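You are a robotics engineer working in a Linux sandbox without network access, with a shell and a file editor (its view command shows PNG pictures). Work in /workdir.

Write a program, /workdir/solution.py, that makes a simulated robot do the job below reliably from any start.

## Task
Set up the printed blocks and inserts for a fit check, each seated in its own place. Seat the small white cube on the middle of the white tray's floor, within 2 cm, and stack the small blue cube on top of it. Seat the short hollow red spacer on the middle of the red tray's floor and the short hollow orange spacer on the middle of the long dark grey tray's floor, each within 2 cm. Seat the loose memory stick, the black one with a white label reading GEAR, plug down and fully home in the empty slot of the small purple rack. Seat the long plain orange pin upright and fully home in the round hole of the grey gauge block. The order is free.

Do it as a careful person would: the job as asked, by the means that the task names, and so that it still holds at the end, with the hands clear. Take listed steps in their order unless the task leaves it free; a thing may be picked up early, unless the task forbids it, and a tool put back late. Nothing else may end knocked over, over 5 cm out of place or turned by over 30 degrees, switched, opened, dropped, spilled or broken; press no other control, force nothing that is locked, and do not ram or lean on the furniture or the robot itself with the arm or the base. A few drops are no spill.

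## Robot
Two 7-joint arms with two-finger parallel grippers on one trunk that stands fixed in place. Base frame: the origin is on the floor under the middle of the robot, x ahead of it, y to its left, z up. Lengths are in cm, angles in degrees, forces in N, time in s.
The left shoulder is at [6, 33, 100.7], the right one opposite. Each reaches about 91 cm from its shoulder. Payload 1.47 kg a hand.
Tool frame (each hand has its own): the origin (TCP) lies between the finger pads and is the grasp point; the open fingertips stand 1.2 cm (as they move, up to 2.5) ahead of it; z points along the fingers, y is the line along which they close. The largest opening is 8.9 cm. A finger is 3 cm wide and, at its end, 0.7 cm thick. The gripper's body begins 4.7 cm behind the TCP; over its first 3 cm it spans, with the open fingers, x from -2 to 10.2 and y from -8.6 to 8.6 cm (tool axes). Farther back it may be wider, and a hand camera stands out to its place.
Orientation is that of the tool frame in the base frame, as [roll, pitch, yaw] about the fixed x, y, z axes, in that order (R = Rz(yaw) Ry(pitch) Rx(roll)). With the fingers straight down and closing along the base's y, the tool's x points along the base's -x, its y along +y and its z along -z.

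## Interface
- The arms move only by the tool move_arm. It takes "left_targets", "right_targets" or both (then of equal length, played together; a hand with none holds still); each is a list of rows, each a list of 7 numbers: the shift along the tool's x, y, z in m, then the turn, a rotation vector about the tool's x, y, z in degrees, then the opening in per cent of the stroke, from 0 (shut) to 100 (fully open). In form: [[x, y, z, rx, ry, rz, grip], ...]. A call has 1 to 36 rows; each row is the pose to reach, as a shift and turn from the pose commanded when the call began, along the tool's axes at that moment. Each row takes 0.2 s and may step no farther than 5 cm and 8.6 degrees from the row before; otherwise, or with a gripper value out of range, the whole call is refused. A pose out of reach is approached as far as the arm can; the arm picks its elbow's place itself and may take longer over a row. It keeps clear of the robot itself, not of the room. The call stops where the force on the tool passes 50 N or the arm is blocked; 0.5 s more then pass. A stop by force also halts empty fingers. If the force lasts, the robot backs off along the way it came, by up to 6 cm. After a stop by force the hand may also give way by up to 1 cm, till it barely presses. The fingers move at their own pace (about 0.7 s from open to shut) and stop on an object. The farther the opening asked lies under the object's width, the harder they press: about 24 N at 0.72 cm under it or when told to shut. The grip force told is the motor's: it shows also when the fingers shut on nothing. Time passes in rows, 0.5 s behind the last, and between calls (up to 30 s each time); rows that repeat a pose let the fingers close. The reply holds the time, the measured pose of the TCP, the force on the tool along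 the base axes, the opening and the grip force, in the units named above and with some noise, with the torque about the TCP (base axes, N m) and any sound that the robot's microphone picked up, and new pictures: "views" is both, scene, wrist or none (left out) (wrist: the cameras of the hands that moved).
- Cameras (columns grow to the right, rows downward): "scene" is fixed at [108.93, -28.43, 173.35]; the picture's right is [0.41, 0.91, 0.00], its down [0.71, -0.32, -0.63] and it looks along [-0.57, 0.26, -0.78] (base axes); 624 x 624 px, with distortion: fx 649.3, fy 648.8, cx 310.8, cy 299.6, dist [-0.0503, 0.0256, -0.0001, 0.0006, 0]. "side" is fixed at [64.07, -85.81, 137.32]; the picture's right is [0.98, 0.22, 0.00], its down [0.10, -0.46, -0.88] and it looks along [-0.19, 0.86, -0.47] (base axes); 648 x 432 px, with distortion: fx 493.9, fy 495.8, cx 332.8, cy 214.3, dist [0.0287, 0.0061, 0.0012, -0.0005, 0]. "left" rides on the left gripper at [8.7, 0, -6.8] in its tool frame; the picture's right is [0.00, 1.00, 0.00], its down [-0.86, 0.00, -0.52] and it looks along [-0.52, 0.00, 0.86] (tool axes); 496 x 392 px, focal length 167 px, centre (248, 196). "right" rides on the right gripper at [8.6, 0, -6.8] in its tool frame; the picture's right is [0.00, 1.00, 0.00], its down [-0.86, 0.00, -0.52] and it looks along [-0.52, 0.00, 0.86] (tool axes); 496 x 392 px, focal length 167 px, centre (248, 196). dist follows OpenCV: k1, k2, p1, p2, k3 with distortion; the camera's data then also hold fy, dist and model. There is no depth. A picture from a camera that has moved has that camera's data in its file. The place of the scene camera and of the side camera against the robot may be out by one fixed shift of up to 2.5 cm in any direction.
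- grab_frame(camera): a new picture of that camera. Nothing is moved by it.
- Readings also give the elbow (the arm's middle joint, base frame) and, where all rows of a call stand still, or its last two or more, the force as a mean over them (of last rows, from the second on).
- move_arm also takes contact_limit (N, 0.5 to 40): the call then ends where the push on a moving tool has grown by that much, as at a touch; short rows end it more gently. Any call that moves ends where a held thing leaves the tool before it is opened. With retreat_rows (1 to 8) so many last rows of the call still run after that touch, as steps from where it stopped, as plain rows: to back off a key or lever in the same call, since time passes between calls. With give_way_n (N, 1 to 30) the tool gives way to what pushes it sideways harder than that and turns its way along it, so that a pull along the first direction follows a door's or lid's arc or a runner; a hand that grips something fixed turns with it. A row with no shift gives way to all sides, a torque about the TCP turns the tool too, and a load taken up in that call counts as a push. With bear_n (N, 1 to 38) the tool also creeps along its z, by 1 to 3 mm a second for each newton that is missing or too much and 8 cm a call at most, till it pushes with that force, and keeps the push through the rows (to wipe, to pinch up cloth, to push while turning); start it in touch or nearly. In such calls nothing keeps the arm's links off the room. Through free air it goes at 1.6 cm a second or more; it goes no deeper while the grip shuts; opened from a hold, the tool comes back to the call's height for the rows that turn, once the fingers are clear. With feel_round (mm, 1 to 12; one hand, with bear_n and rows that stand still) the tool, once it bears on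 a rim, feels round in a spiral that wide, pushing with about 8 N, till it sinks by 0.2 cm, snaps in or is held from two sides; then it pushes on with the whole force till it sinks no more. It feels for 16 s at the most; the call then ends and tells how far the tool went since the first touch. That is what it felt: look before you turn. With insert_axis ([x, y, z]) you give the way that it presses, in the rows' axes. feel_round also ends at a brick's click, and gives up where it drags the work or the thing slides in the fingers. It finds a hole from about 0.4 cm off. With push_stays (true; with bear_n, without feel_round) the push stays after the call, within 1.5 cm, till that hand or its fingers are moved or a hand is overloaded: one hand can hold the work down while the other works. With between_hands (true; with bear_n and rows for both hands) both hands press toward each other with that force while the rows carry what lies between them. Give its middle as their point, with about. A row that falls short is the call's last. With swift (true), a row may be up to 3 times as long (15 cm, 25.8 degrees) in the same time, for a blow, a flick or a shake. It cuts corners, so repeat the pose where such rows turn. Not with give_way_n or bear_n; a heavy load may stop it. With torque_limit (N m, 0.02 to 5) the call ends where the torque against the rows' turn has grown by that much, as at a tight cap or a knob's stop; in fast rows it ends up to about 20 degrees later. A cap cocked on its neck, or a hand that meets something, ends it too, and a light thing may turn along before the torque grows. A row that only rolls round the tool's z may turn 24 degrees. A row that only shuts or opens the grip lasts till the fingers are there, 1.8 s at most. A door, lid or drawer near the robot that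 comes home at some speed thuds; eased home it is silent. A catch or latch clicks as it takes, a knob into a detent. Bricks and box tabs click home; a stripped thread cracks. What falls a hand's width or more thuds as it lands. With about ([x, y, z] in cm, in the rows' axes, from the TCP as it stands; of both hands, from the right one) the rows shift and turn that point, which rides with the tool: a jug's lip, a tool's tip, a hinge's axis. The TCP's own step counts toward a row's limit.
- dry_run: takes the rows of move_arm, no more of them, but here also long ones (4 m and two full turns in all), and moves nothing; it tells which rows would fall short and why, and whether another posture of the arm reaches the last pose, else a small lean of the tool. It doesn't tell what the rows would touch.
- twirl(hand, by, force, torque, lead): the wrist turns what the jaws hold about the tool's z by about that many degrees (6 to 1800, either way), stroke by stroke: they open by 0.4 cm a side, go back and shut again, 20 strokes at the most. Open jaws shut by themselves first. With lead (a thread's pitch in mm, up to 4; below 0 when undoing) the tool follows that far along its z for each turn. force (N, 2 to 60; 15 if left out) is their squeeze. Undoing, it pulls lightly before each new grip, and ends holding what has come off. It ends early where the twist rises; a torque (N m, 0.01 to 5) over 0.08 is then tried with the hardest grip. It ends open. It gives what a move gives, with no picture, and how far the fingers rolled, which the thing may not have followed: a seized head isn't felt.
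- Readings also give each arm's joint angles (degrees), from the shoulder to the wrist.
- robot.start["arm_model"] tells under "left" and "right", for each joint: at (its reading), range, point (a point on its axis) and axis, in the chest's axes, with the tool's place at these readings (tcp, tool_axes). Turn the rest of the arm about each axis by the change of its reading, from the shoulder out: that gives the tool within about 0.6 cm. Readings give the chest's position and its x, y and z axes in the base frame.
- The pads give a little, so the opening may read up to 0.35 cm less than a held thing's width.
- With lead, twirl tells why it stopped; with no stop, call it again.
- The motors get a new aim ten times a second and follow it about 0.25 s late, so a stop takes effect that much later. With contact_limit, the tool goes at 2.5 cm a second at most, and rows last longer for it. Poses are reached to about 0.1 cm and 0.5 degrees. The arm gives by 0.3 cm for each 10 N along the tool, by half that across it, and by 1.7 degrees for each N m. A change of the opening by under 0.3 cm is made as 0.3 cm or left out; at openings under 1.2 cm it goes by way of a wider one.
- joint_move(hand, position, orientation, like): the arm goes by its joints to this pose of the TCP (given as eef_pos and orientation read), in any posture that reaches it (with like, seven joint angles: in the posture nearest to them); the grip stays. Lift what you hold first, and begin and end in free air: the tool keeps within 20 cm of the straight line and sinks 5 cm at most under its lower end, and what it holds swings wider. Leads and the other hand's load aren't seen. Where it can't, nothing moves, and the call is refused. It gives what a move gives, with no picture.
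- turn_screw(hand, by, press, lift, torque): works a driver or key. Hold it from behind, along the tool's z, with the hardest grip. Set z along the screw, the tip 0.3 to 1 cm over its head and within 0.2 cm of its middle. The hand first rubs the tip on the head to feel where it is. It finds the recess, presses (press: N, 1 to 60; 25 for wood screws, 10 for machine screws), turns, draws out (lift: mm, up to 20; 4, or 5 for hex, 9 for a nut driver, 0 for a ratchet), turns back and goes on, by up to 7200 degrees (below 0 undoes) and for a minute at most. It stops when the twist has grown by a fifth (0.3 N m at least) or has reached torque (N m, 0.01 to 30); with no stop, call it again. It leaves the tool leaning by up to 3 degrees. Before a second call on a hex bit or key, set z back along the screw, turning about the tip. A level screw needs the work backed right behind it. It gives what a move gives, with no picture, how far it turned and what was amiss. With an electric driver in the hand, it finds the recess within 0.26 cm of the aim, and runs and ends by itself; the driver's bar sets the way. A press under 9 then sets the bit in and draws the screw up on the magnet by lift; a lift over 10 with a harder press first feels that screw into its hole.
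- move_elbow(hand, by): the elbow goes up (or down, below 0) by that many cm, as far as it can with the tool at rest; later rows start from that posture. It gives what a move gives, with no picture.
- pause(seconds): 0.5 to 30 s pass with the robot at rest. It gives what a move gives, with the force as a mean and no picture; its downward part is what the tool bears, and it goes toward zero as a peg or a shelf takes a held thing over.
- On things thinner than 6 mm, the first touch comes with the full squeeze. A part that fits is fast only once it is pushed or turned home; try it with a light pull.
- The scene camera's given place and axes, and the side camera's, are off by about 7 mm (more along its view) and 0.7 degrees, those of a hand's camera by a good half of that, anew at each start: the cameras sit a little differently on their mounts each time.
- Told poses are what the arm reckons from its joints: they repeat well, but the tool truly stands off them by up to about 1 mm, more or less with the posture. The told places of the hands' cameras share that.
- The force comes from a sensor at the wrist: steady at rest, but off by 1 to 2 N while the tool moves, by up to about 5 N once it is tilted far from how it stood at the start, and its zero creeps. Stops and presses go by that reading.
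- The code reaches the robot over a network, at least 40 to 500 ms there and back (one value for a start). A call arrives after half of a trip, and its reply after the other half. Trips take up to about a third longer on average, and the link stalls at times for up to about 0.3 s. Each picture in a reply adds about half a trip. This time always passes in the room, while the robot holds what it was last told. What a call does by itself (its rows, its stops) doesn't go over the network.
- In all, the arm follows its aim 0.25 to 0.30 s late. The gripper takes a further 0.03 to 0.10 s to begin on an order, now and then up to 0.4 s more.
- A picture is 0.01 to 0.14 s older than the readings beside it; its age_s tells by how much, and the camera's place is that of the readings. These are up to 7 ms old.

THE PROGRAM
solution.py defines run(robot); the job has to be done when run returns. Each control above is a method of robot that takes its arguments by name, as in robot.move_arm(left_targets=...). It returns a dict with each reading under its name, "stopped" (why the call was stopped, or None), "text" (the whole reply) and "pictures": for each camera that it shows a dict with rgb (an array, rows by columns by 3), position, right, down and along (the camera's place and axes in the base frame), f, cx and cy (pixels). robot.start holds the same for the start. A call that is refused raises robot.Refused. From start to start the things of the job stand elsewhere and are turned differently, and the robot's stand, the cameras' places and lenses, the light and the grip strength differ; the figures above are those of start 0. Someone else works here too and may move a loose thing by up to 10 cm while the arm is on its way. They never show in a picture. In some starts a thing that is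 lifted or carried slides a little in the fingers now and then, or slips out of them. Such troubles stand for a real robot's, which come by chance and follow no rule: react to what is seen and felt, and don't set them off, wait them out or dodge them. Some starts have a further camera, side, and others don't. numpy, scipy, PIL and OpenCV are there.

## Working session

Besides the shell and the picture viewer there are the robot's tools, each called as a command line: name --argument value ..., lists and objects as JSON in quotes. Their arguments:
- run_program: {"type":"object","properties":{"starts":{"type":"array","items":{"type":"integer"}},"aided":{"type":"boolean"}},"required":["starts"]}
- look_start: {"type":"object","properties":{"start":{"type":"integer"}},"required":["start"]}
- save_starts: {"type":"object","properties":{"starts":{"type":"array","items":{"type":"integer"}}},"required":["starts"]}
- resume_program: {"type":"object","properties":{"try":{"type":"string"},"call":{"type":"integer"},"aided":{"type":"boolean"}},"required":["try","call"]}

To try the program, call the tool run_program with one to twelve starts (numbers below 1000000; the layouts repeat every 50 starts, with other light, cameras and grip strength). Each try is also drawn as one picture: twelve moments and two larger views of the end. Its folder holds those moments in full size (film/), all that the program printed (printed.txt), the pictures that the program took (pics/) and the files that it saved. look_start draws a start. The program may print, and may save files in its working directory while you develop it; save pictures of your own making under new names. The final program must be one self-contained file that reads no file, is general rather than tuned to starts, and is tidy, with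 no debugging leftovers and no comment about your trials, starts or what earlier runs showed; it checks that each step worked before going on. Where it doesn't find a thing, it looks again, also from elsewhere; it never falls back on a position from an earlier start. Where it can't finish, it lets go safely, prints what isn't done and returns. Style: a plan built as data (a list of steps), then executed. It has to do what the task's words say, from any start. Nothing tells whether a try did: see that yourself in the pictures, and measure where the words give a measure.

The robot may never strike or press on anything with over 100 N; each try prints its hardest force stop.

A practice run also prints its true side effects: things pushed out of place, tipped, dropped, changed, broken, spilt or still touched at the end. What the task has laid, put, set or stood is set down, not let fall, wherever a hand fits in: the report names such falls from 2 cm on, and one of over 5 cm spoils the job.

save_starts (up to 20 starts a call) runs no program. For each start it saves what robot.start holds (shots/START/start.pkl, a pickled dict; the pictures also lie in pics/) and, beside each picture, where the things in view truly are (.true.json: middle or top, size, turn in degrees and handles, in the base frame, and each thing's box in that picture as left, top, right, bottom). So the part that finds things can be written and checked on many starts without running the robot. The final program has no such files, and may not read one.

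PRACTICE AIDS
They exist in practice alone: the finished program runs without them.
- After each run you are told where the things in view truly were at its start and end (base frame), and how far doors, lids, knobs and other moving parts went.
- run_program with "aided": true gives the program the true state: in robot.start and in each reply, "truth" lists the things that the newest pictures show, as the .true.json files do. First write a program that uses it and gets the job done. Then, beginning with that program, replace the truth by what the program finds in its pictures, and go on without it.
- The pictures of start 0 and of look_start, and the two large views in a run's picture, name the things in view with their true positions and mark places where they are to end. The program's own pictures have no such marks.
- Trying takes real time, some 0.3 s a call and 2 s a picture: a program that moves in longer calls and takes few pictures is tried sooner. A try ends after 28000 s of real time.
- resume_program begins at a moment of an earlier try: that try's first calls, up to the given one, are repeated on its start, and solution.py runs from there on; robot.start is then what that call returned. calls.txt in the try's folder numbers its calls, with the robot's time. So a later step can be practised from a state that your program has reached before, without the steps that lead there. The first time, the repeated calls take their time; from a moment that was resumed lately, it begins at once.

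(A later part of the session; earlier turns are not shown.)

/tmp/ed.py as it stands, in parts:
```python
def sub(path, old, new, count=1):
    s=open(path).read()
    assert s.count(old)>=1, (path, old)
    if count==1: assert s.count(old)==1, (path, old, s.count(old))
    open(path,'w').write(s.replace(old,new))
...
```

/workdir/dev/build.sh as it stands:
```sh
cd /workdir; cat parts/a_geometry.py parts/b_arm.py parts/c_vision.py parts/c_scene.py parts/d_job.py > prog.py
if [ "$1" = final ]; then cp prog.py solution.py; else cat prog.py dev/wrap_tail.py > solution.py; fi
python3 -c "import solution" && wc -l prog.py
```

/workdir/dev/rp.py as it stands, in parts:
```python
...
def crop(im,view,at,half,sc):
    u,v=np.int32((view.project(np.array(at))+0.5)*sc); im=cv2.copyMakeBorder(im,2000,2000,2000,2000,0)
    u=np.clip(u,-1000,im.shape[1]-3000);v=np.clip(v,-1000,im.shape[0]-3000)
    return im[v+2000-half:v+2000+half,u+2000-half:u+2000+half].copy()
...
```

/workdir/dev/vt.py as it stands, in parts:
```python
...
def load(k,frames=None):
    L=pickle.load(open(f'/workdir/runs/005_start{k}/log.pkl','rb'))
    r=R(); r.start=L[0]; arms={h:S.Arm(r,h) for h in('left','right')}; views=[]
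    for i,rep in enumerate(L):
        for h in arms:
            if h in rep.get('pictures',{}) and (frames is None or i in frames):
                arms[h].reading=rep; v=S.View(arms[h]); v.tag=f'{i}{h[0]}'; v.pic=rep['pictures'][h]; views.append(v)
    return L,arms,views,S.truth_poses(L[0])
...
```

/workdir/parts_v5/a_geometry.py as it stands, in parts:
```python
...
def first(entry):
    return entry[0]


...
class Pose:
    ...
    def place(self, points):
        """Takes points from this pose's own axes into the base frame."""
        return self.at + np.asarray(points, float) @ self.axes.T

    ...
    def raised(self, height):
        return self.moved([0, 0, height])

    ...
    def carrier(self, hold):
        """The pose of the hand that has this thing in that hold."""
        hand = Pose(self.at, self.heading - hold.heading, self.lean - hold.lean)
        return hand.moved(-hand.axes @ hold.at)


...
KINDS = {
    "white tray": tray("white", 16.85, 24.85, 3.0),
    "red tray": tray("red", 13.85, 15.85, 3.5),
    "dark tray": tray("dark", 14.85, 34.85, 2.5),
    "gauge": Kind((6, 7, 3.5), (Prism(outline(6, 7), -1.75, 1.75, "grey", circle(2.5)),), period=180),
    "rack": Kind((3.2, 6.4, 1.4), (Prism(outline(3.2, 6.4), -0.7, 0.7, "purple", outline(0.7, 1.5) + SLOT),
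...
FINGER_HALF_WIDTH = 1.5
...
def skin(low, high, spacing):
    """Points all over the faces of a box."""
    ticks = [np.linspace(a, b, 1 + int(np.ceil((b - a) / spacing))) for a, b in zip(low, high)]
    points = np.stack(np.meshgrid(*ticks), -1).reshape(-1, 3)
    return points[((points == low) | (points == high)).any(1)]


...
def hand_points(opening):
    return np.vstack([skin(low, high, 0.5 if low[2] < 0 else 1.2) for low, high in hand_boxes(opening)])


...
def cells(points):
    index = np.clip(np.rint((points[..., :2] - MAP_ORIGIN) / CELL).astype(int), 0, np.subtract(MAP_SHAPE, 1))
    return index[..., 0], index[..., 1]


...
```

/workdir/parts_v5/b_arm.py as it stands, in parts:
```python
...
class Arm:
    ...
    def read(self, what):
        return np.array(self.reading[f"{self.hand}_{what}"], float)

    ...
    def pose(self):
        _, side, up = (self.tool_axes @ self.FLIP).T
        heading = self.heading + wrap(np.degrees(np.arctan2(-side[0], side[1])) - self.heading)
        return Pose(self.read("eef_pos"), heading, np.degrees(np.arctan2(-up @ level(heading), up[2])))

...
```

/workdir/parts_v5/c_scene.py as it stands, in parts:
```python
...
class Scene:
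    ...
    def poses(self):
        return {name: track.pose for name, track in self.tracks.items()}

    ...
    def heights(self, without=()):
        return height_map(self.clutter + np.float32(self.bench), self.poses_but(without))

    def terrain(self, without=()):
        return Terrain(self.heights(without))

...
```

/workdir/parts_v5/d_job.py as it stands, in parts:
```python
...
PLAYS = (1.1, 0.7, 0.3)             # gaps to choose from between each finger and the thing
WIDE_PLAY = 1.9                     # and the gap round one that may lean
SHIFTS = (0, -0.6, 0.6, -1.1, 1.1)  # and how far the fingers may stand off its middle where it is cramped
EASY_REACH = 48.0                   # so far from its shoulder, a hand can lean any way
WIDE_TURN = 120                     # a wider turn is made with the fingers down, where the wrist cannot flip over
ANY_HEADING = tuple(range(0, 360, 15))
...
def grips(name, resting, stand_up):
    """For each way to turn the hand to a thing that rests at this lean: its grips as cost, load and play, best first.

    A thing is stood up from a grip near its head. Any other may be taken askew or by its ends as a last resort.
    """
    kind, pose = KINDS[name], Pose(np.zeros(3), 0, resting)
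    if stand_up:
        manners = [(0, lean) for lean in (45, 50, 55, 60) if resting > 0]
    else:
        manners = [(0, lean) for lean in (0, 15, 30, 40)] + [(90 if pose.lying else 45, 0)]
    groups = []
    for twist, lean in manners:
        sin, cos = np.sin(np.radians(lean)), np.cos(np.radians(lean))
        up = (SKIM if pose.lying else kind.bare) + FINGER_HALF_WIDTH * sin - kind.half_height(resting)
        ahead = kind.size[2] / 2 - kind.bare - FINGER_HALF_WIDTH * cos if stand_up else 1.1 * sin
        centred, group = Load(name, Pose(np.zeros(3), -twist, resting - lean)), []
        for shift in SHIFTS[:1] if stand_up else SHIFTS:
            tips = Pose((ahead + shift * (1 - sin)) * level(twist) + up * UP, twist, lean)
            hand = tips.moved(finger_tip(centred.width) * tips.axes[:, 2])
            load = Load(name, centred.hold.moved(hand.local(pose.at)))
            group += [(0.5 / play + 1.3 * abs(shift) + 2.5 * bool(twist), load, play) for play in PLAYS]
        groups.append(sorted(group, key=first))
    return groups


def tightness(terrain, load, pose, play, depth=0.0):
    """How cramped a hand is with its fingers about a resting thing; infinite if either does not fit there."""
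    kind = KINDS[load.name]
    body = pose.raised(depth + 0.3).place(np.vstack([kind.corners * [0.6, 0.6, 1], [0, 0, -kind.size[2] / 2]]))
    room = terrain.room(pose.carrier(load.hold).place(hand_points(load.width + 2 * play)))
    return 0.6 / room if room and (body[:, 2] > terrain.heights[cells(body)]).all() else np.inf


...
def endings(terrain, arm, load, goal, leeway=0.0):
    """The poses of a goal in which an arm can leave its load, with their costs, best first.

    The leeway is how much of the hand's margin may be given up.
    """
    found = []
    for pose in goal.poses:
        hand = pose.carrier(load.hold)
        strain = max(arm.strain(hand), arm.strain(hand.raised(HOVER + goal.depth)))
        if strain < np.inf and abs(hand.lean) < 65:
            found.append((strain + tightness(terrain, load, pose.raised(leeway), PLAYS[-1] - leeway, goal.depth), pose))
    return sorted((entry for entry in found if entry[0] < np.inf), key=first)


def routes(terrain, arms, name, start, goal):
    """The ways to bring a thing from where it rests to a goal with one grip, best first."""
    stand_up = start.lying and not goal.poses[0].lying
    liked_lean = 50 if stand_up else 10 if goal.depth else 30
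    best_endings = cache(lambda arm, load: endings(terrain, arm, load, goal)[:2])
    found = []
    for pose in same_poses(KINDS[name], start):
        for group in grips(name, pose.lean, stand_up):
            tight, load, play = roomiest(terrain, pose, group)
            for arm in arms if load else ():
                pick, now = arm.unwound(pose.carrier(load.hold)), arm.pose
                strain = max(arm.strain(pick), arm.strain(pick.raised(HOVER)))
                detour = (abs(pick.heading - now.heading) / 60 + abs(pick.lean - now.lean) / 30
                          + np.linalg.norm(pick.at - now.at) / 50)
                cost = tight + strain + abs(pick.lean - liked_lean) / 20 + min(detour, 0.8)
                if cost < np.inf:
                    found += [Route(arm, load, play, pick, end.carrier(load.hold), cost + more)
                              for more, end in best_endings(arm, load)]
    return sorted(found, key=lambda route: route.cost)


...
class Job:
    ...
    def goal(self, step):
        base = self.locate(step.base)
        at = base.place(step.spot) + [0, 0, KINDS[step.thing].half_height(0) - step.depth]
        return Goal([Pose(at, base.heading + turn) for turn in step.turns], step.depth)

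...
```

```bash
cd /workdir && cat parts/c_vision.py; sed -n 318,342p parts/d_job.py
```

```text
# --------------------------------------------------------------------------------------- pictures

# Colours against the bench's, as ranges of lightness, chroma (both logarithmic) and hue.
COLOURS = {
    "bench": ((-0.45, 0.12), (0, 0.03), None),
    "white": ((0.12, 1), (0, 0.2), None),
    "steel": ((-0.3, 1), (0, 0.2), None),
    "grey": ((-0.45, 0.08), (0.1, 0.2), (-160, -125)),
    "dark": ((-1.2, -0.45), (0, 0.2), None),
    "black": ((-4, -0.4), (0, 0.2), None),
    "hole": ((-4, -0.7), (0, 3), None),
    "red": ((-1.2, 0.3), (0.45, 3), (-8, 10)),
    "orange": ((-0.7, 0.5), (0.4, 3), (19, 38)),
    "blue": ((-0.8, 0.6), (0.45, 3), (-172, -150)),
    "purple": ((-1.4, -0.1), (0.3, 0.7), (-58, -22)),
}
DIRECTIONS = 8                      # edges are sorted into so many directions
BEHIND = -1e4                       # the pixel given to a point behind the camera


@dataclass(frozen=True)
class Edges:
    """Points along the edges of a thing, in its own axes."""
    points: np.ndarray
    tangents: np.ndarray
    normals: np.ndarray             # of the two faces that meet at each point
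    smooth: np.ndarray              # the side of a round part, which is an edge only in outline
    part: np.ndarray

    def showing(self, eye):
        """Which points face an eye that is given in the thing's own axes."""
        facing = np.einsum("nfk,...k->...nf", self.normals, eye) > np.einsum("nfk,nk->nf", self.normals, self.points)
        return facing.any(-1) & ~(self.smooth & facing.all(-1))


@cache
def edges_of(name, spacing=None):
    kind, found = KINDS[name], []
    spacing = spacing or max(0.3, max(kind.size) / 30)
    for index, part in enumerate(kind.parts):
        for ring in [part.ring] + [part.hollow] * (part.hollow is not None):
            tops = np.column_stack([ring, np.full(len(ring), part.top)])
            sides = np.cross(np.roll(tops, -1, 0) - tops, UP)
            sides /= np.linalg.norm(sides, axis=1, keepdims=True)
            drop = (part.bottom - part.top) * UP
            for k, (a, b) in enumerate(zip(tops, np.roll(tops, -1, 0))):
                lines = [(a, b, (UP, sides[k] if ring is part.ring else UP), False)]
                if ring is part.ring and part.floor is None:
                    lines += [(a + drop, b + drop, (-UP, sides[k]), False),
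                              (a, a + drop, (sides[k - 1], sides[k]), len(ring) > 4)]
                for begin, end, normals, smooth in lines:
                    span, length = end - begin, np.linalg.norm(end - begin)
                    count = max(round(length / spacing), k % max(1, round(spacing / length)) == 0)
                    found += [(begin + span * (t + 0.5) / count, span / length, normals, smooth, index)
                              for t in range(count)]
    return Edges(*map(np.array, zip(*found)))


@dataclass(frozen=True)
class Patch:
    """Points on one face of a thing, in its own axes."""
    points: np.ndarray
    normal: np.ndarray
    colour: str
    part: int


@cache
def patches_of(name):
    patches = []
    for index, part in enumerate(KINDS[name].parts):
        middle, corners = part.ring.mean(0), part.ring[::len(part.ring) // 4]
        height = part.top if part.floor is None else part.floor
        on_top = [[*(middle + 0.65 * (corner - middle)), height] for corner in corners]
        patches.append(Patch(np.array(on_top), UP, part.colour, index))
        if part.floor is not None:
            continue
        if part.hollow is not None and KINDS[name].bare:
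            patches.append(Patch(np.array([[*part.hollow.mean(0), part.top]]), UP, "hole", index))
        for turn in range(0, 360, 90) if part.colour != "white" else ():
            normal, aside = level(turn), level(turn + 90)
            out, wide = (((part.ring - middle) @ way[:2]).max() for way in (normal, aside))
            shifts = (-0.75 * wide, 0.75 * wide) if len(part.ring) == 4 else (0,)
            points = [out * normal + shift * aside + [*middle, part.bottom + t * (part.top - part.bottom)]
                      for shift in shifts for t in (0.15, 0.5, 0.85)]
            patches.append(Patch(np.array(points), normal, part.colour, index))
    return patches


def blocked(pose, boxes, points, eye):
    """Which points are hidden from the eye by boxes that are given in a pose's own axes."""
    start = pose.local(points)
    way = pose.local(eye) - start + 1e-9
    hidden = np.zeros(points.shape[:-1], bool)
    for low, high in boxes:
        a, b = (low - start) / way, (high - start) / way
        hidden |= np.minimum(a, b).max(-1).clip(0.01) < np.maximum(a, b).min(-1).clip(None, 1)
    return hidden


def bounds(part, margin):
    return part.corners.min(0) - [margin, margin, 0], part.corners.max(0) + [margin, margin, 0]


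def within(values, limits, softness):
    return np.clip(1 - np.maximum(limits[0] - values, values - limits[1]) / softness, 0, 1)


def gradients(picture, unit=1):
    return [cv2.Sobel(picture, -1, *order, scale=1 / 8 / unit) for order in ((1, 0), (0, 1))]


class View:
    """A picture from a hand's camera."""

    def __init__(self, arm):
        picture = arm.reading["pictures"][arm.hand]
        self.arm, self.hand, self.opening = arm, arm.pose, float(arm.read("grip_width"))
        self.told_axes = camera_axes(picture)
        self.told_at = self.hand.at + arm.mount @ self.told_axes
        self.focal, self.centre = picture["f"], np.array([picture["cx"], picture["cy"]]) - 0.5
        self.slack = np.zeros(3)    # how far the hand truly stood off its reading
        self.rgb = cv2.GaussianBlur(np.float32(picture["rgb"]), (0, 0), 0.6)
        self.bench_colour, self.maps = np.full(3, 170.0), {}
        self.open_to_sight = np.zeros(self.rgb.shape[:2], np.uint8)
        self.open_to_sight[4:-4, 4:-4] = 1
        margin = 0.1 if arm.mount_error.any() else 0.7
        for low, high in hand_boxes(self.opening)[:9]:
            self.paint(self.open_to_sight, self.hand.place(skin(low - margin, high + margin, 3)), 0)

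    @property
    def at(self):
        return self.told_at + self.arm.mount_error[:3] @ self.told_axes + self.slack

    @property
    def axes(self):
        return cv2.Rodrigues(self.arm.mount_error[3:])[0].T @ self.told_axes

    def project(self, points):
        local = (points - self.at) @ self.axes.T
        depth = local[..., 2:]
        return np.where(depth > 0.1, self.centre + self.focal * local[..., :2] / np.maximum(depth, 0.1), BEHIND)

    def nearness(self, points):
        return (25 / np.linalg.norm(points - self.at, axis=-1)) ** 3

    def overlooks(self, points):
        """Which points it shows from close above."""
        sights = self.at - points
        return self.shows(points) & (np.linalg.norm(sights, axis=-1) < np.minimum(40, 2 * sights[..., 2]))

    def paint(self, picture, points, value):
        """Sets the pixels that a convex body covers."""
        pixels = self.project(points)
        if len(pixels := pixels[pixels[:, 0] > BEHIND]):
            cv2.fillConvexPoly(picture, cv2.convexHull(np.int32(np.rint(pixels))), value)

    def index(self, pixels):
        columns, rows = np.moveaxis(np.rint(pixels).astype(int), -1, 0)
        return rows.clip(0, self.rgb.shape[0] - 1), columns.clip(0, self.rgb.shape[1] - 1)

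    def sample(self, pixels):
        """The colours between pixels, against the bench's lightness."""
        return cv2.remap(self.rgb, np.float32(pixels), None, cv2.INTER_LINEAR) / self.bench_colour.mean()

    def shows(self, points):
        """Which points are inside the picture and not behind the hand."""
        return self.open_to_sight[self.index(self.project(points))] > 0

    def balance(self, bench_points):
        """Takes the colour at these points as the bench's."""
        bench_points = bench_points[self.shows(bench_points)]
        if len(bench_points) > 20:
            self.bench_colour, self.maps = np.median(self.rgb[self.index(self.project(bench_points))], axis=0), {}

    def colour_map(self, colour):
        """How well each pixel matches a colour, from 0 to 1."""
        if colour not in self.maps:
            red, green, blue = np.moveaxis(np.log((self.rgb + 10) / np.float32(self.bench_colour + 10)), -1, 0)
            a, b = red - (green + blue) / 2, 0.866 * (green - blue)
            light = np.maximum(np.maximum(red, green), blue)
            if colour == "white":       # which in a shadow is only lighter than what is round it
                light += cv2.medianBlur(np.uint8(-200 * light.clip(-0.6, 0)), 51) / np.float32(200)
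            lightness, chroma, hue = COLOURS[colour]
            match = within(light, lightness, 0.25) * within(np.hypot(a, b), chroma, 0.08)
            self.maps[colour] = match * within(np.degrees(np.arctan2(b, a)), hue, 8) if hue else match
        return self.maps[colour]

    def bench_map(self):
        """Which pixels have the bench's colour and are as smooth as it is."""
        plain, grey = self.colour_map("bench") > 0.5, self.rgb.mean(2) / np.float32(self.bench_colour.mean())
        roughness = cv2.GaussianBlur(np.hypot(*gradients(grey)), (0, 0), 1.2)
        smooth, kernel = roughness < 0.012 + 2 * np.median(roughness[plain]), np.ones((5, 5))
        return cv2.dilate(cv2.morphologyEx(np.uint8(plain & smooth), cv2.MORPH_OPEN, kernel), kernel) & plain

    def edge_map(self, tolerance):
        """For each direction and pixel, how clear an edge there is within so many pixels, from 0 to 1."""
        if tolerance not in self.maps:
            across, down = gradients(self.rgb, self.bench_colour.mean())
            slopes = np.array([np.linalg.norm(across * np.cos(angle) + down * np.sin(angle), axis=2)
                               for angle in np.float32(np.arange(DIRECTIONS) * np.pi / DIRECTIONS)])
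            aligned = slopes * (slopes > 0.85 * slopes.max(0))
            kernel = cv2.getStructuringElement(cv2.MORPH_ELLIPSE, (2 * tolerance + 1,) * 2)
            clarities = aligned ** 2 / (aligned ** 2 + 0.04 ** 2)
            self.maps[tolerance] = np.array([cv2.dilate(clarity, kernel) for clarity in clarities])
        return self.maps[tolerance]

    def colour_evidence(self, patches, ats, axes):
        """For many poses of a thing at once: the summed colour matches, and how many points showed."""
        total = count = 0
        for patch in patches:
            where = self.index(self.project(ats[:, None] + patch.points @ axes.transpose(0, 2, 1)))
            total = total + (self.colour_map(patch.colour)[where] * self.open_to_sight[where]).sum(1)
            count = count + self.open_to_sight[where].sum(1)
        return np.array([total, count]) * self.nearness(ats)

    def edge_evidence(self, edges, ats, axes, tolerance):
        """For many poses of a thing at once: the summed edge matches, and how many points showed."""
        points = ats[:, None] + edges.points @ axes.transpose(0, 2, 1)
        pixels = self.project(points)
        along = self.project(points + 0.1 * edges.tangents @ axes.transpose(0, 2, 1)) - pixels
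        direction = np.rint(np.arctan2(along[..., 0], -along[..., 1]) * DIRECTIONS / np.pi).astype(int) % DIRECTIONS
        where = self.index(pixels)
        seen = edges.showing(np.einsum("nk,nkj->nj", self.at - ats, axes)) * self.open_to_sight[where]
        matches = self.edge_map(tolerance)[(direction, *where)] * seen
        return np.array([matches.sum(1), seen.sum(1)]) * self.nearness(ats)

    def unhidden(self, name, pose, features, others):
        """Which points of a thing's edges or patch are hidden neither by its other parts nor by other things."""
        points = pose.place(features.points)
        seen = self.shows(points)
        for index, part in enumerate(KINDS[name].parts):
            seen &= (features.part == index) | ~blocked(pose, [bounds(part, 0.05)], points, self.at)
        for other, there in others.items():
            if other != name:
                boxes = [bounds(part, 0.15) for part in KINDS[other].parts if part.floor is None]
                seen &= ~blocked(there, boxes, points, self.at)
        return seen

    def colour_matches(self, name, pose, others):
        """How well each colour of a thing shows on the face where it shows best; empty if all faces are hidden."""
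        matches, eye = {}, pose.local(self.at)
        for patch in patches_of(name):
            toward = eye - patch.points[0]
            facing = toward @ patch.normal > 0.2 * np.linalg.norm(toward)
            if facing and (seen := self.unhidden(name, pose, patch, others)).mean() > 0.4:
                match = self.colour_map(patch.colour)[self.index(self.project(pose.place(patch.points[seen])))].mean()
                matches[patch.colour] = max(match, matches.get(patch.colour, 0))
        return list(matches.values())

    def sight(self, name, pose, others, reach):
        """Looks for the true edges of a thing, up to so many pixels to both sides of where the pose has them."""
        edges = edges_of(name)
        points, facing = pose.place(edges.points), edges.showing(pose.local(self.at))
        seen = facing & self.unhidden(name, pose, edges, others)
        share = seen.sum() / facing.sum()
        pixels = self.project(points)
        along = self.project(points + 0.1 * edges.tangents @ pose.axes.T) - pixels
        length = np.linalg.norm(along, axis=1)
        seen &= length > 0.02 * self.focal / np.linalg.norm(pose.at - self.at)
        if seen.sum() < 10 or share < 0.25:
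            return None
        pixels, along = pixels[seen], along[seen] / length[seen, None]
        normals, offsets = along[:, ::-1] * [1, -1], np.arange(-reach - 1, reach + 1.1, 0.5)
        lines = pixels[:, None] + offsets[:, None] * normals[:, None]
        left, centre, right = (self.sample(lines + side * along[:, None]) for side in (-1, 0, 1))
        profile = (left + centre + right) / 3
        slope = np.linalg.norm(profile[:, 2:] - profile[:, :-2], axis=2)
        before, middle, after, offsets = slope[:, :-2], slope[:, 1:-1], slope[:, 2:], offsets[2:-2]
        askew = np.linalg.norm(right - left, axis=2)[:, 2:-2]
        faint = 0.015 + 0.025 * profile[:, 2:-2].mean(2).clip(0, 1)
        strength = middle ** 2 / (middle ** 2 + askew ** 2 + faint ** 2) * (middle >= before) * (middle > after)
        best = np.arange(len(pixels)), (np.sqrt(middle) * strength * np.exp(-0.5 * (offsets / reach) ** 2)).argmax(1)
        fine = 0.25 * (after - before)[best] / np.maximum((2 * middle - before - after)[best], 1e-6)
        found = pixels + (offsets[best[1]] + fine.clip(-0.5, 0.5))[:, None] * normals
        return Sighting(self, edges.points[seen], found, normals, strength[best], share)


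@dataclass(frozen=True)
class Sighting:
    """The edges of a thing as one view shows them."""
    view: View
    points: np.ndarray
    pixels: np.ndarray
    normals: np.ndarray
    strength: np.ndarray
    share: float                    # how much of the thing is not hidden

    def misfit(self, pose):
        return ((self.view.project(pose.place(self.points)) - self.pixels) * self.normals).sum(1)

    def agreement(self, pose):
        return self.strength * np.exp(-0.5 * self.misfit(pose) ** 2)

    def linearised(self, pose, spread):
        """The weighted misfits, and how they grow with a shift and turn of the thing and of the camera."""
        view, points = self.view, pose.place(self.points)
        local = (points - view.at) @ view.axes.T
        depth = np.maximum(local[:, 2:], 0.1)
        outward = (self.normals * local[:, :2]).sum(1, keepdims=True) / depth
        slope = view.focal / depth * np.hstack([self.normals, -outward])
        in_base, misfit = slope @ view.axes, self.misfit(pose)
        weight = self.strength / np.sqrt(1 + (misfit / spread) ** 2)
        by_thing = np.hstack([in_base, np.cross(points - pose.at, in_base)])
        by_camera = -np.hstack([slope, np.cross(local, slope)])
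        return misfit * weight, by_thing * weight[:, None], by_camera * weight[:, None]


# ---------------------------------------------------------------------------------- finding things

def sightings_of(name, pose, views, others, reach):
    return [sighting for view in views if (sighting := view.sight(name, pose, others, reach))]


def fitted(name, pose, views, others, doubt):
    """Draws a pose onto the edges in the views; returns it with the sightings.

    The doubt is how far it may be off ahead, sideways, upward, in heading and in lean.
    """
    ahead, side, none = level(pose.heading), level(pose.heading + 90), np.zeros(3)
    degree, turns = np.radians(1), KINDS[name].period or pose.lying
    ways = np.array([[*ahead, *none], [*side, *none], [*UP, *none],
                     [*none, *(UP * degree * bool(turns))], [*none, *(-side * degree)]]).T * doubt
    start, change, sightings = pose, np.zeros(5), []
    for reach in (4, 3, 2, 1.5, 1.5):
        sightings = sightings_of(name, pose, views, others, reach)
        for _ in range(2):
            normal, pull = np.eye(5), change.copy()
            for sighting in sightings:
                misfit, by_thing, _ = sighting.linearised(pose, reach / 3)
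                normal += (by_thing @ ways).T @ (by_thing @ ways)
                pull += (by_thing @ ways).T @ misfit
            change = change - np.linalg.solve(normal, pull)
            swing, tip = change[3:] * doubt[3:]
            pose = Pose(start.at + (ways @ change)[:3], start.heading + swing, start.lean + tip)
    return pose, sightings


def likeness(name, pose, sightings, others):
    """How well the edges and colours that show bear out a pose, from 0 to 1. Near views count most."""
    scores = [sighting.agreement(pose).mean() * np.mean(sighting.view.colour_matches(name, pose, others) or [0.7])
              for sighting in sightings]
    weights = [len(sighting.points) * min(sighting.view.nearness(pose.at), 0.7) for sighting in sightings]
    return np.average(scores, weights=weights) if sightings else 0


def candidates(name, views, spots, count=8):
    """The poses in which a thing could be resting on one of these spots, best first."""
    kind, found = KINDS[name], []
    tolerance = 1 if max(kind.size) < 10 else 2
    for lean in kind.leans:
        period = (360 if kind.period else 180) if lean else kind.period
        headings = np.arange(0, period or 1, np.clip(70 / max(kind.size), 3, 15))
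        turns = np.array([Pose(None, heading, lean).axes for heading in headings])
        ats = spots + [0, 0, kind.half_height(lean)]
        upper = [patch for patch in patches_of(name) if turns[0][2] @ patch.normal > 0.9]
        near = np.zeros(len(ats), bool)
        for view in views:
            where = view.index(view.project(ats + [0, 0, kind.half_height(lean)]))
            tinted = cv2.dilate(view.colour_map(kind.parts[0].colour), np.ones((13, 13)))
            near |= tinted[where] * view.open_to_sight[where] > 0.7
        which, turn = (grid.ravel() for grid in np.meshgrid(np.flatnonzero(near), np.arange(len(headings))))
        colour = np.zeros(len(which))
        for batch in np.array_split(np.arange(len(which)), 1 + len(which) // 50000):
            total, seen = sum(view.colour_evidence(upper, ats[which[batch]], turns[turn[batch]]) for view in views)
            colour[batch] = total / (seen + 0.3)
        keep = np.argsort(-colour)[:min(30000, np.sum(colour > 0.35))]
        for spacing, most in ((max(kind.size) / 1.5, 2000), (max(kind.size) / 8, 300)):
            edges = edges_of(name, spacing)
            total, seen = sum(view.edge_evidence(edges, ats[which[keep]], turns[turn[keep]], tolerance)
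                              for view in views)
            score = colour[keep] * total / (seen + 1.5)
            keep, score = keep[np.argsort(-score)[:most]], -np.sort(-score)[:most]
        found += [(value, Pose(ats[which[k]], headings[turn[k]], lean)) for value, k in zip(score, keep)]
    distinct = []
    for _, pose in sorted(found, key=first, reverse=True):
        if len(distinct) < count and not any(alike(kind, pose, other, 0.9, 25) for other in distinct):
            distinct.append(pose)
    return distinct


def alike(kind, pose, other, distance, angle):
    period = (360 if kind.period else 180) if pose.lying else kind.period
    return (np.linalg.norm(pose.at - other.at) < distance and abs(pose.lean - other.lean) < angle
            and (period == 0 or abs(wrap(pose.heading - other.heading, period)) < angle))


@dataclass(eq=False)
class Track:
    """A thing for as long as it rests in one place."""
    name: str
    pose: Pose
    sightings: list


def adjust(tracks, arms, spread):
    """One step toward the poses, camera mounts and bench height that fit all sightings; returns the bench's rise."""
    views = list({sighting.view: None for track in tracks for sighting in track.sightings})
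    doubts = {"bench": [3.0]}
    doubts.update({arm: [0.35, 0.35, 0.9] + [0.008] * 3 for arm in arms})
    doubts.update({view: [0.04] * 3 for view in views})
    doubts.update({track: [3.0, 3.0, 0.5] for track in tracks})
    ends = np.cumsum([len(doubt) for doubt in doubts.values()])
    columns = {key: np.arange(end - len(doubt), end) for (key, doubt), end in zip(doubts.items(), ends)}
    stiffness = np.concatenate(list(doubts.values())) ** -2.0
    normal, pull = np.diag(stiffness), np.zeros(len(stiffness))
    for key, value in [(arm, arm.mount_error) for arm in arms] + [(view, view.slack) for view in views]:
        pull[columns[key]] = value * stiffness[columns[key]]
    for track in tracks:
        for sighting in track.sightings:
            misfit, by_thing, by_camera = sighting.linearised(track.pose, spread)
            used = np.concatenate([columns[key] for key in (track, "bench", sighting.view.arm, sighting.view)])
            slopes = np.hstack([by_thing[:, [0, 1, 5, 2]], by_camera, -by_thing[:, :3]])
            normal[np.ix_(used, used)] += slopes.T @ slopes
            pull[used] += slopes.T @ misfit
    change = -np.linalg.solve(normal, pull)
    for arm in arms:
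        arm.mount_error = arm.mount_error + change[columns[arm]]
    for view in views:
        view.slack = view.slack + change[columns[view]]
    for track in tracks:
        x, y, turn = change[columns[track]]
        track.pose = Pose(track.pose.at + [x, y, change[0]], track.pose.heading + np.degrees(turn), track.pose.lean)
    return change[0]


        options = []
        for cost, route in sorted(found, key=first)[:40]:
            carry = way(terrain, route.arm, route.pick, route.leave, route.load)
            options.append((cost + self.risk(carry, route.load), route, carry))
        for _, route, carry in sorted(options, key=first)[:20]:
            arm = route.arm
            self.make_way_for(arm)
            if arm.can_follow(way(around, arm, arm.pose, route.pick.raised(HOVER)), [route.pick], carry):
                return route
        return None

    def spare_goal(self, name):
        """Any roomy spot on the bench."""
        kind = KINDS[name]
        return Goal([Pose(spot + [0, 0, kind.half_height(kind.leans[0])], heading, kind.leans[0])
                     for spot in self.scene.free_spots(name) for heading in ANY_HEADING])

    def relay(self, name, goal):
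        """A place on the bench that a thing can be brought to and from which it can go on to its goal, or None."""
        kind, start, terrain = KINDS[name], self.locate(name), self.scene.terrain(without=[name])
        rests = [(0, 0)] * (0 in kind.leans) + [(heading, 90) for heading in (-30, 0, 30)] * start.lying
        found = []
        for spot in self.scene.free_spots(name):
            for heading, lean in rests:
                rest = Pose(spot + [0, 0, kind.half_height(lean)], heading, lean)
```

```bash
cd /workdir && python3 - <<'E'
from PIL import Image
import json, numpy as np
ims=[]
for n in ['170_right','180_right','183_right','186_right','192_right','214_right']:
    im=Image.open(f'runs/028_start37/pics/{n}.png').convert('RGB')
    j=json.load(open(f'runs/028_start37/pics/{n}.json'))
    p=np.array([45.5,-16.5,91.2])-np.array(j['position'])
    A=np.array([j['right'],j['down'],j['along']]); l=A@p
    u,v=j['cx']+j['f']*l[0]/l[2], j['cy']+j['f']*l[1]/l[2]
    r=int(max(30,8*j['f']/l[2]))
    ims.append(im.crop((int(u-r),int(v-r),int(u+r),int(v+r))).resize((400,400),Image.LANCZOS))
o=Image.new('RGB',(1200,800))
for i,im in enumerate(ims): o.paste(im,(400*(i%3),400*(i//3)))
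o.save('/tmp/s37.png')
E
```

```text
(no output)
```

View /tmp/s37.png

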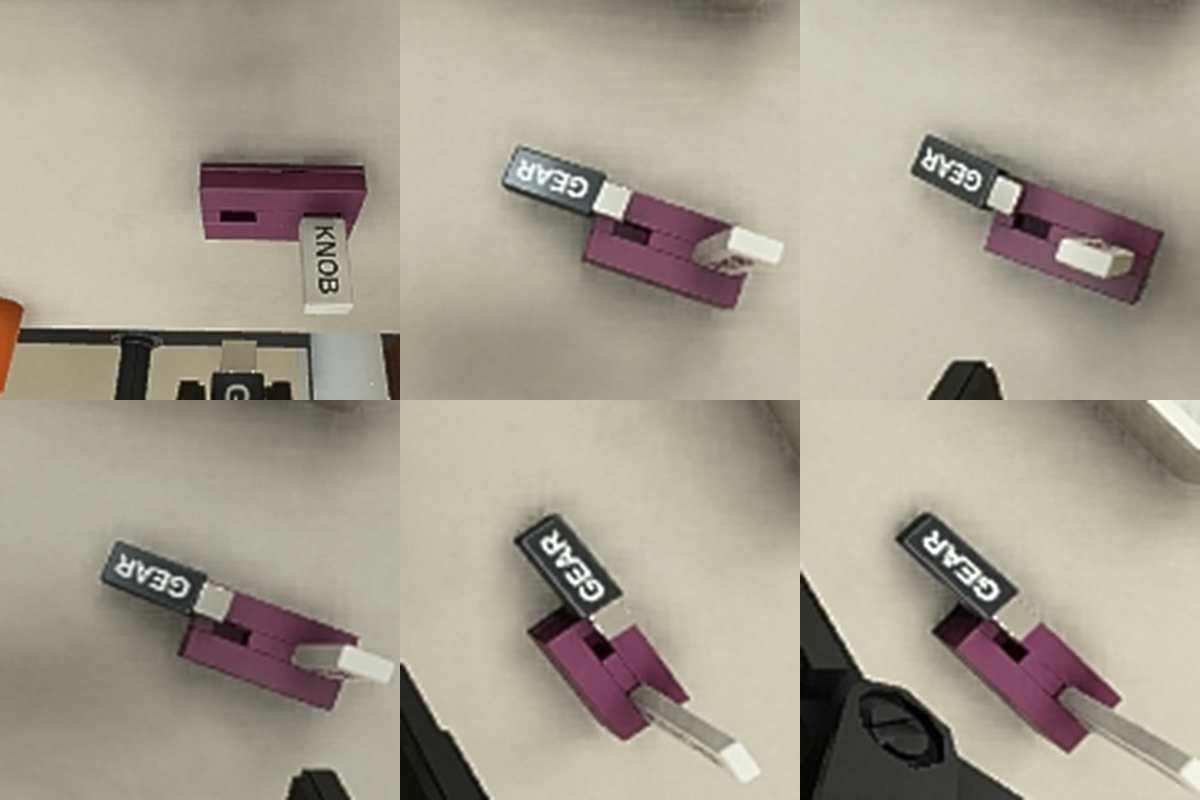

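```bash
cd /workdir && cat dev/wrap_tail.py; echo ------; cat dev/rp.py; echo ------; ls dev; cat /tmp/ed.py; bash dev/build.sh
```

```text
# ---- development wrapper
_run=run
_T=[]
def _note(*a): _T.append('%d '%len(_spy.log)+' '.join(str(x) for x in a))
def _fmt(p): return 'None' if p is None else '(%.2f %.2f %.2f h%.0f l%.0f)'%(*p.at,p.heading,p.lean)
class _Spy:
    def __init__(s,robot): s._r=robot; s.start=robot.start; s.Refused=robot.Refused; s.log=[('start',{},robot.start)]
    def __getattr__(s,n):
        f=getattr(s._r,n)
        def g(**kw):
            try: r=f(**kw)
            except s.Refused as e: s.log.append((n,kw,Exception(str(e)))); _note('REFUSED',n,e); raise
            s.log.append((n,kw,r)); return r
        return g
def _trace(cls,name,show):
    f=getattr(cls,name)
    def g(self,*a,**k):
        try: r=f(self,*a,**k)
        except Exception as m:
            import traceback
            if not getattr(m,'told',0): _note('MISHAP',name,m if isinstance(m,Mishap) else 'BUG '+traceback.format_exc()); m.told=1
            raise
        t=show(self,r,*a)
        if t: _note(name,t)
        return r
    setattr(cls,name,g)
_B=[]
_lk=likeness
def likeness(*a):
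    r=_lk(*a)
    import sys
    if sys._getframe(1).f_code.co_name=='check': _B.append('%.2f'%r)
    return r
_trace(Scene,'best',lambda s,r,n,*a:_B.append('%.2f'%r[0]))
def _up(s,r,n,views,*a):
    t='%s %s %s n=%d'%(n,'/'.join(_B[-2:]),_fmt(s.poses.get(n)),len(s.tracks[n].sightings) if n in s.tracks else 0); _B.clear(); return t
_trace(Scene,'check',_up); _trace(Scene,'find',_up)
_trace(Scene,'discover',lambda s,r,names,v:'bench %.2f '%s.bench+' '.join(n+':'+b for n,b in zip(names,_B[-len(names):])))
_trace(Scene,'hold_seen',lambda s,r,n,h,v:'%s %s -> %s'%(n,_fmt(h),_fmt(r)) if r is not h else '')
_trace(Arm,'lower',lambda s,r,*a:'%s %s'%(s.hand,r if r is None else round(r,2)))
_trace(Job,'take',lambda s,r,route:'%s %s %s hold %s play %.1f'%(route.load.name,route.arm.hand,_fmt(route.pick),_fmt(route.load.hold),route.play))
_trace(Job,'bring',lambda s,r,*a:'%s hand %s bench %.2f'%(_fmt(r[0]),_fmt(r[1]),s.scene.bench))
_trace(Job,'relay',lambda s,r,n,g:'%s %s'%(n,r and _fmt(r.poses[0])))
_trace(Job,'blocker',lambda s,r,n,g:'%s %s'%(n,r))
_trace(Job,'route',lambda s,r,n,g:'' if r else n+' none')
for _n in ('perform','recover','review','survey','set_down','tap_in','feel_in','park'): _trace(Job,_n,lambda *a:'')
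def run(robot):
    import pickle,traceback,time
    global _spy
    _spy=_Spy(robot); t0=time.process_time()
    try: _run(_spy)
    except Exception: print(traceback.format_exc()[-900:]); _note(traceback.format_exc())
    finally:
        pickle.dump(_spy.log,open('log.pkl','wb')); _note('cpu %.0f'%(time.process_time()-t0)); open('trace.txt','w').write('\n'.join(_T)+'\n')
------
"""replay(run_dir, upto, src=None) -> (module, job): runs the run's own program on its log until call `upto` has been answered and the next is asked."""
import sys,pickle,types,numpy as np,cv2
np.set_printoptions(precision=2,suppress=True,linewidth=220)
class Stop(BaseException): pass
class Refused(Exception): pass
class Fake:
    Refused=Refused
    def __init__(s,log,upto): s.log=log; s.start=log[0][2]; s.i=1; s.upto=upto
    def __getattr__(s,n):
        def g(**kw):
            if s.i>=min(s.upto+1,len(s.log)): raise Stop()
            name,_,r=s.log[s.i]
            if name!=n: print('diverged at',s.i,name,n); raise Stop()
            s.i+=1
            if isinstance(r,Exception): raise Refused(str(r))
            return r
        return g
def module(src):
    S=types.ModuleType('S'); sys.modules['S']=S
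    full=open(src).read(); code=full.split('# ---- development wrapper')[0]
    if '# ---- practice' in full: code+='\ndef _note(*a): pass\ndef _fmt(p): pass\n# ---- practice'+full.split('# ---- practice')[1]
    import os; nm='/tmp/S%d.py'%os.getpid(); open(nm,'w').write(code); exec(compile(code,nm,'exec'),S.__dict__); return S
def replay(run,upto=10**9,src=None,patch=None):
    S=module(src or run+'/solution.py'); log=pickle.load(open(run+'/log.pkl','rb'))
    fake=Fake(log,upto); jobs=[]; init=S.Job.__init__
    def i2(self,robot): jobs.append(self); init(self,robot)
    S.Job.__init__=i2; S.VIEWS=[]; vinit=S.View.__init__
    def v2(self,arm,*a,**k): vinit(self,arm,*a,**k); self.call=fake.i-1; self.raw=arm.reading['pictures'][arm.hand]['rgb']; S.VIEWS.append(self)
    S.View.__init__=v2; S.fake=fake
    if patch: patch(S)
    try: S.run(fake)
    except Stop: pass
    except Exception as e: print('replay ended by',repr(e))
    return S,jobs[0],log
def draw(S,view,poses,names=None,sc=3,others=None):
    im=cv2.resize(np.ascontiguousarray(view.raw[:,:,::-1]).astype(np.uint8),None,fx=sc,fy=sc,interpolation=cv2.INTER_CUBIC)
    for n,p in poses.items():
        if names and n not in names: continue
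        sg=view.sight(n,p,others if others is not None else poses,1.5)
        if not sg: continue
        px=view.project(p.place(sg.points))
        for q,a in zip(px,sg.agreement(p)): cv2.circle(im,tuple(np.int32(np.rint(((q+0.5)*sc-0.5)*16))),18,(0,int(255*a),int(255*(1-a))),-1,cv2.LINE_AA,4)
    return im
def crop(im,view,at,half,sc):
    u,v=np.int32((view.project(np.array(at))+0.5)*sc); im=cv2.copyMakeBorder(im,2000,2000,2000,2000,0)
    u=np.clip(u,-1000,im.shape[1]-3000);v=np.clip(v,-1000,im.shape[0]-3000)
    return im[v+2000-half:v+2000+half,u+2000-half:u+2000+half].copy()
def fmt(p): return 'None' if p is None else '(%.2f %.2f %.2f h%.0f l%.0f)'%(*p.at,p.heading,p.lean)
------
__pycache__
build.sh
build_drop.sh
build_resume.sh
c1.png
calib.py
calls.py
carry.py
cmap.py
crops.py
drop_tail.py
equiv.py
ev.py
evshow.py
fing.py
g.png
g2.png
grid.py
judge.py
lib.py
m1.png
m2.png
m3.png
mkset.py
mont.py
off1.py
ov.py
resume_tail.py
rp.py
set
show.py
slips.py
sum2.py
sumstarts.py
t1.py
t2.py
t3.py
t4.py
t5.py
t6.py
t7.py
tilts.py
timeline.py
vt.py
wrap_tail.py
def sub(path, old, new, count=1):
    s=open(path).read()
    assert s.count(old)>=1, (path, old)
    if count==1: assert s.count(old)==1, (path, old, s.count(old))
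    open(path,'w').write(s.replace(old,new))
A,B,V,S,J=['/workdir/parts/'+n+'.py' for n in ('a_geometry','b_arm','c_vision','c_scene','d_job')]
1749 prog.py
```

run_program --starts '[37]'

```text
start 37: the program ran to its end; ended at 390 s after 192 calls; force stops 0; side effects: none; picture: runs/029_start37/film.png
truly, at the start (base frame, cm): printed test cube middle [38.8, -2.9, 91.0], turned 159.0 degrees; finished parts tray top [63.0, -8.5, 90.3], turned -90.0 degrees; printed test cube middle [51.8, -20.6, 91.0], turned -35.0 degrees; printed spacer middle [46.0, -50.4, 91.0], turned 73.0 degrees; scrap tray top [64.4, -31.0, 90.3], turned -28.0 degrees; printed spacer middle [35.3, -31.1, 91.0], turned 18.0 degrees; small prints tray top [46.8, 28.7, 90.3], turned -31.0 degrees; memory stick middle [44.1, 2.0, 93.9], turned -90.0 degrees; left rack slot top [45.0, -18.3, 90.4], turned -90.0 degrees; printed test pin middle [33.9, -2.7, 93.0], turned 111.0 degrees; gauge bore top [45.0, 3.0, 90.5], turned -90.0 degrees; memory stick middle [45.0, -21.7, 93.0], turned -90.0 degrees; bore gauge middle [45.0, 3.0, 91.7], turned -90.0 degrees; stick rack middle [45.0, -20.0, 90.7], turned -90.0 degrees; small prints tray middle [46.8, 28.7, 91.2], turned -31.0 degrees
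truly, at the end (base frame, cm): printed test cube middle [63.0, -8.5, 91.4], turned 165.0 degrees; finished parts tray top [63.0, -8.5, 90.3], turned -90.0 degrees; printed test cube middle [63.1, -8.5, 93.4], turned -45.0 degrees; printed spacer middle [64.4, -31.0, 91.4], turned 77.0 degrees; scrap tray top [64.4, -31.0, 90.3], turned -28.0 degrees; printed spacer middle [46.8, 28.8, 91.4], turned 24.0 degrees; small prints tray top [46.8, 28.7, 90.3], turned -31.0 degrees; memory stick middle [44.9, -18.4, 93.0], turned -89.0 degrees; left rack slot top [45.0, -18.3, 90.4], turned -90.0 degrees; printed test pin middle [45.0, 3.0, 93.5], turned 111.0 degrees; gauge bore top [45.0, 3.0, 90.5], turned -90.0 degrees; small prints tray middle [46.8, 28.7, 91.2], turned -31.0 degrees; memory stick middle [45.0, -21.7, 93.0], turned -90.0 degrees
truly, parts that move: printer print button slides from 0 (shut) to 2 (open) mm: -0 at the start, -0 to -0 on the way, -0 at the end; printer heat button slides from 0 (shut) to 2 (open) mm: -0 at the start, -0 to -0 on the way, -0 at the end; printer home button slides from 0 (shut) to 2 (open) mm: -0 at the start, -0 to -0 on the way, -0 at the end; printer stop button slides from 0 (shut) to 2 (open) mm: -0 at the start, -0 to -0 on the way, -0 at the end; printer power switch turns from -12 (shut) to 12 (open) degrees: 12 at the start, 12 to 12 on the way, 12 at the end; printer load button slides from 0 (shut) to 2 (open) mm: -0 at the start, -0 to -0 on the way, -0 at the end; printer unload button slides from 0 (shut) to 2 (open) mm: -0 at the start, -0 to -0 on the way, -0 at the end
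white cube: the fingers did not close on the white cube
Everything is seated.
```

```bash
cd /workdir && cat dev/build_drop.sh dev/drop_tail.py dev/build_resume.sh dev/resume_tail.py
```

```text
cd /workdir; bash dev/build.sh >/dev/null
python3 - "$1" "$2" "${3:-0}" <<'PY'
import sys
s=open('dev/drop_tail.py').read().replace('%DROPS%',sys.argv[1]).replace('%STEPS%',sys.argv[2]).replace('%SEED%',sys.argv[3])
open('solution.py','a').write(s)
PY
python3 -c "import solution; print([s.thing for s in solution.PLAN])"


# ---- practice: lets go of things on the way
_DROPS=dict(%DROPS%)
PLAN=[s for s in PLAN if s.thing in %STEPS%]
_travel=Job.travel
def _dropping(self,arm,target):
    global _rng
    if '_rng' not in globals(): _rng=np.random.default_rng(int(abs(sum(arm.robot.start['left_joint angles']))*10)+%SEED%)
    if not self.load_of(arm) or self.load.name not in _DROPS: return _travel(self,arm,target)
    tilt,lo,hi=_DROPS.pop(self.load.name); poses=self.way(arm,target); k=max(1,int(len(poses)*_rng.uniform(lo,hi)))
    arm.go(poses[:k]); 
    if tilt:
        t=arm.pose.carried(self.load.hold); t=replace(t,lean=t.lean+(tilt if arm.pose.lean<20 else -tilt)); arm.move(self.clear_pose(arm,t.carrier(self.load.hold)))
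    _note('DROP',self.load.name,_fmt(self.in_hand[self.load.name]))
    arm.grip(self.load.width+2.5); arm.stand(5); arm.rise(5); arm.grip(0)
    raise Mishap('test drop')
Job.travel=_dropping
cd /workdir; bash dev/build.sh >/dev/null
sed -e "s|%STEPS%|$2|; s|%RUN%|$1|; s|%ORDER%|${3:-('right','left')}|" dev/resume_tail.py >> solution.py
python3 -c "import solution; print([s.thing for s in solution.PLAN])"

# ---- practice: begins anew from a resumed moment
PLAN=[s for s in PLAN if s.thing in %STEPS%]
_run2=run
def run(robot):
    import pickle
    s0=pickle.load(open('/workdir/runs/%RUN%/log.pkl','rb'))[0][2]
    for h in %ORDER%:
        robot.joint_move(hand=h,position=s0[h+'_eef_pos'],orientation=s0[h+'_orientation'],like=s0[h+'_joint angles'])
    r=robot.move_arm(left_targets=[[0]*6+[100]]*4,right_targets=[[0]*6+[100]]*4,views='wrist')
    class R:
        start={**s0,**r}; Refused=robot.Refused
        def __getattr__(s,n): return getattr(robot,n)
    _run2(R())
```

```bash
cd /workdir && python3 - <<'E'
exec(open('/tmp/ed.py').read())
sub(J,'''SHIFTS = (0, -0.6, 0.6, -1.1, 1.1)  # and how far the fingers may stand off its middle where it is cramped
''','''SHIFTS = (0, -0.6, 0.6, -1.1, 1.1)  # and how far the fingers may stand off its middle where it is cramped
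END_SHIFTS = (-1.8, 1.8)            # or off the middle of a long thing that lies
''')
sub(J,'''        for shift in SHIFTS[:1] if stand_up else SHIFTS:
''','''        lengthwise = pose.lying and not twist and kind.size[2] > 2 * FINGER_HALF_WIDTH
        for shift in SHIFTS[:1] if stand_up else SHIFTS + END_SHIFTS * lengthwise:
''')
sub(J,'''def tightness(terrain, load, pose, play, depth=0.0):
    """How cramped a hand is with its fingers about a resting thing; infinite if either does not fit there."""
    kind = KINDS[load.name]
    body = pose.raised(depth + 0.3).place(np.vstack([kind.corners * [0.6, 0.6, 1], [0, 0, -kind.size[2] / 2]]))
    room = terrain.room(pose.carrier(load.hold).place(hand_points(load.width + 2 * play)))
    return 0.6 / room if room and (body[:, 2] > terrain.heights[cells(body)]).all() else np.inf
''','''def fits(terrain, name, pose):
    """Whether a thing can be in this pose without running into what stands there."""
    kind = KINDS[name]
    core = skin(*np.outer([-0.5, 0.5], np.multiply(kind.size, [0.5, 0.5, 1])), 1)
    body = pose.raised(0.3).place(core)
    return (body[:, 2] > terrain.heights[cells(body)]).all()


def tightness(terrain, load, pose, play):
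    """How cramped a hand is with its fingers about a resting thing; infinite if it does not fit there."""
    room = terrain.room(pose.carrier(load.hold).place(hand_points(load.width + 2 * play)))
    return 0.6 / room if room else np.inf
''')
sub(J,'''        if strain < np.inf and abs(hand.lean) < 65:
            found.append((strain + tightness(terrain, load, pose.raised(leeway), PLAYS[-1] - leeway, goal.depth), pose))
''','''        if strain < np.inf and abs(hand.lean) < 65 and fits(terrain, load.name, pose.raised(leeway + goal.depth)):
            found.append((strain + tightness(terrain, load, pose.raised(leeway), PLAYS[-1] - leeway), pose))
''')
sub(J,'''    """The ways to bring a thing from where it rests to a goal with one grip, best first."""
    stand_up = start.lying and not goal.poses[0].lying
''','''    """The ways to bring a thing from where it rests to a goal with one grip, best first.

    One that lies propped on something else has a slope that is not known, so it can only be laid down again.
    """
    stand_up = start.lying and not goal.poses[0].lying
    if stand_up and not fits(terrain, name, start):
        return []
''')
E
grep -n "tightness(" parts/*.py; bash dev/build_resume.sh 029_start37 "['stick']"
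```

```text
parts/d_job.py:93:def tightness(terrain, load, pose, play):
parts/d_job.py:104:            best = min(best, (cost + tightness(terrain, load, pose, play), load, play), key=first)
parts/d_job.py:118:            found.append((strain + tightness(terrain, load, pose.raised(leeway), PLAYS[-1] - leeway), pose))
['stick']
```

resume_program --try "028_start37" --call 156

```text
start 37: the program ran to its end; ended at 679 s after 140 calls; force stops 0; side effects: none; picture: runs/030_start37/film.png
truly, at the start (base frame, cm): printed test cube middle [38.8, -2.9, 91.0], turned 159.0 degrees; finished parts tray top [63.0, -8.5, 90.3], turned -90.0 degrees; printed test cube middle [51.8, -20.6, 91.0], turned -35.0 degrees; printed spacer middle [46.0, -50.4, 91.0], turned 73.0 degrees; scrap tray top [64.4, -31.0, 90.3], turned -28.0 degrees; printed spacer middle [35.3, -31.1, 91.0], turned 18.0 degrees; small prints tray top [46.8, 28.7, 90.3], turned -31.0 degrees; memory stick middle [44.1, 2.0, 93.9], turned -90.0 degrees; left rack slot top [45.0, -18.3, 90.4], turned -90.0 degrees; printed test pin middle [33.9, -2.7, 93.0], turned 111.0 degrees; gauge bore top [45.0, 3.0, 90.5], turned -90.0 degrees; memory stick middle [45.0, -21.7, 93.0], turned -90.0 degrees; bore gauge middle [45.0, 3.0, 91.7], turned -90.0 degrees; stick rack middle [45.0, -20.0, 90.7], turned -90.0 degrees; small prints tray middle [46.8, 28.7, 91.2], turned -31.0 degrees
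truly, at the end (base frame, cm): printed test cube middle [63.0, -8.5, 91.4], turned -120.0 degrees; finished parts tray top [63.0, -8.5, 90.3], turned -90.0 degrees; printed test cube middle [63.1, -8.6, 93.4], turned -46.0 degrees; printed spacer middle [64.4, -30.9, 91.4], turned 73.0 degrees; scrap tray top [64.4, -31.0, 90.3], turned -28.0 degrees; printed spacer middle [46.9, 28.8, 91.4], turned 42.0 degrees; small prints tray top [46.8, 28.7, 90.3], turned -31.0 degrees; memory stick middle [45.0, -18.4, 93.0], turned -90.0 degrees; left rack slot top [45.0, -18.4, 90.4], turned -90.0 degrees; printed test pin middle [33.9, -2.7, 93.0], turned 111.0 degrees; gauge bore top [45.0, 3.0, 90.5], turned -90.0 degrees; small prints tray middle [46.8, 28.7, 91.2], turned -31.0 degrees; memory stick middle [45.0, -21.8, 93.0], turned -90.0 degrees
truly, parts that move: printer print button slides from 0 (shut) to 2 (open) mm: -0 at the start, -0 to -0 on the way, -0 at the end; printer heat button slides from 0 (shut) to 2 (open) mm: -0 at the start, -0 to -0 on the way, -0 at the end; printer home button slides from 0 (shut) to 2 (open) mm: -0 at the start, -0 to -0 on the way, -0 at the end; printer unload button slides from 0 (shut) to 2 (open) mm: -0 at the start, -0 to -0 on the way, -0 at the end; printer power switch turns from -12 (shut) to 12 (open) degrees: 12 at the start, 12 to 12 on the way, 12 at the end; dryer start button slides from 0 (shut) to 2 (open) mm: -0 at the start, -0 to -0 on the way, -0 at the end; printer stop button slides from 0 (shut) to 2 (open) mm: -0 at the start, -0 to -0 on the way, -0 at the end; printer bed out button slides from 0 (shut) to 2 (open) mm: -0 at the start, -0 to -0 on the way, -0 at the end
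Everything is seated.
```

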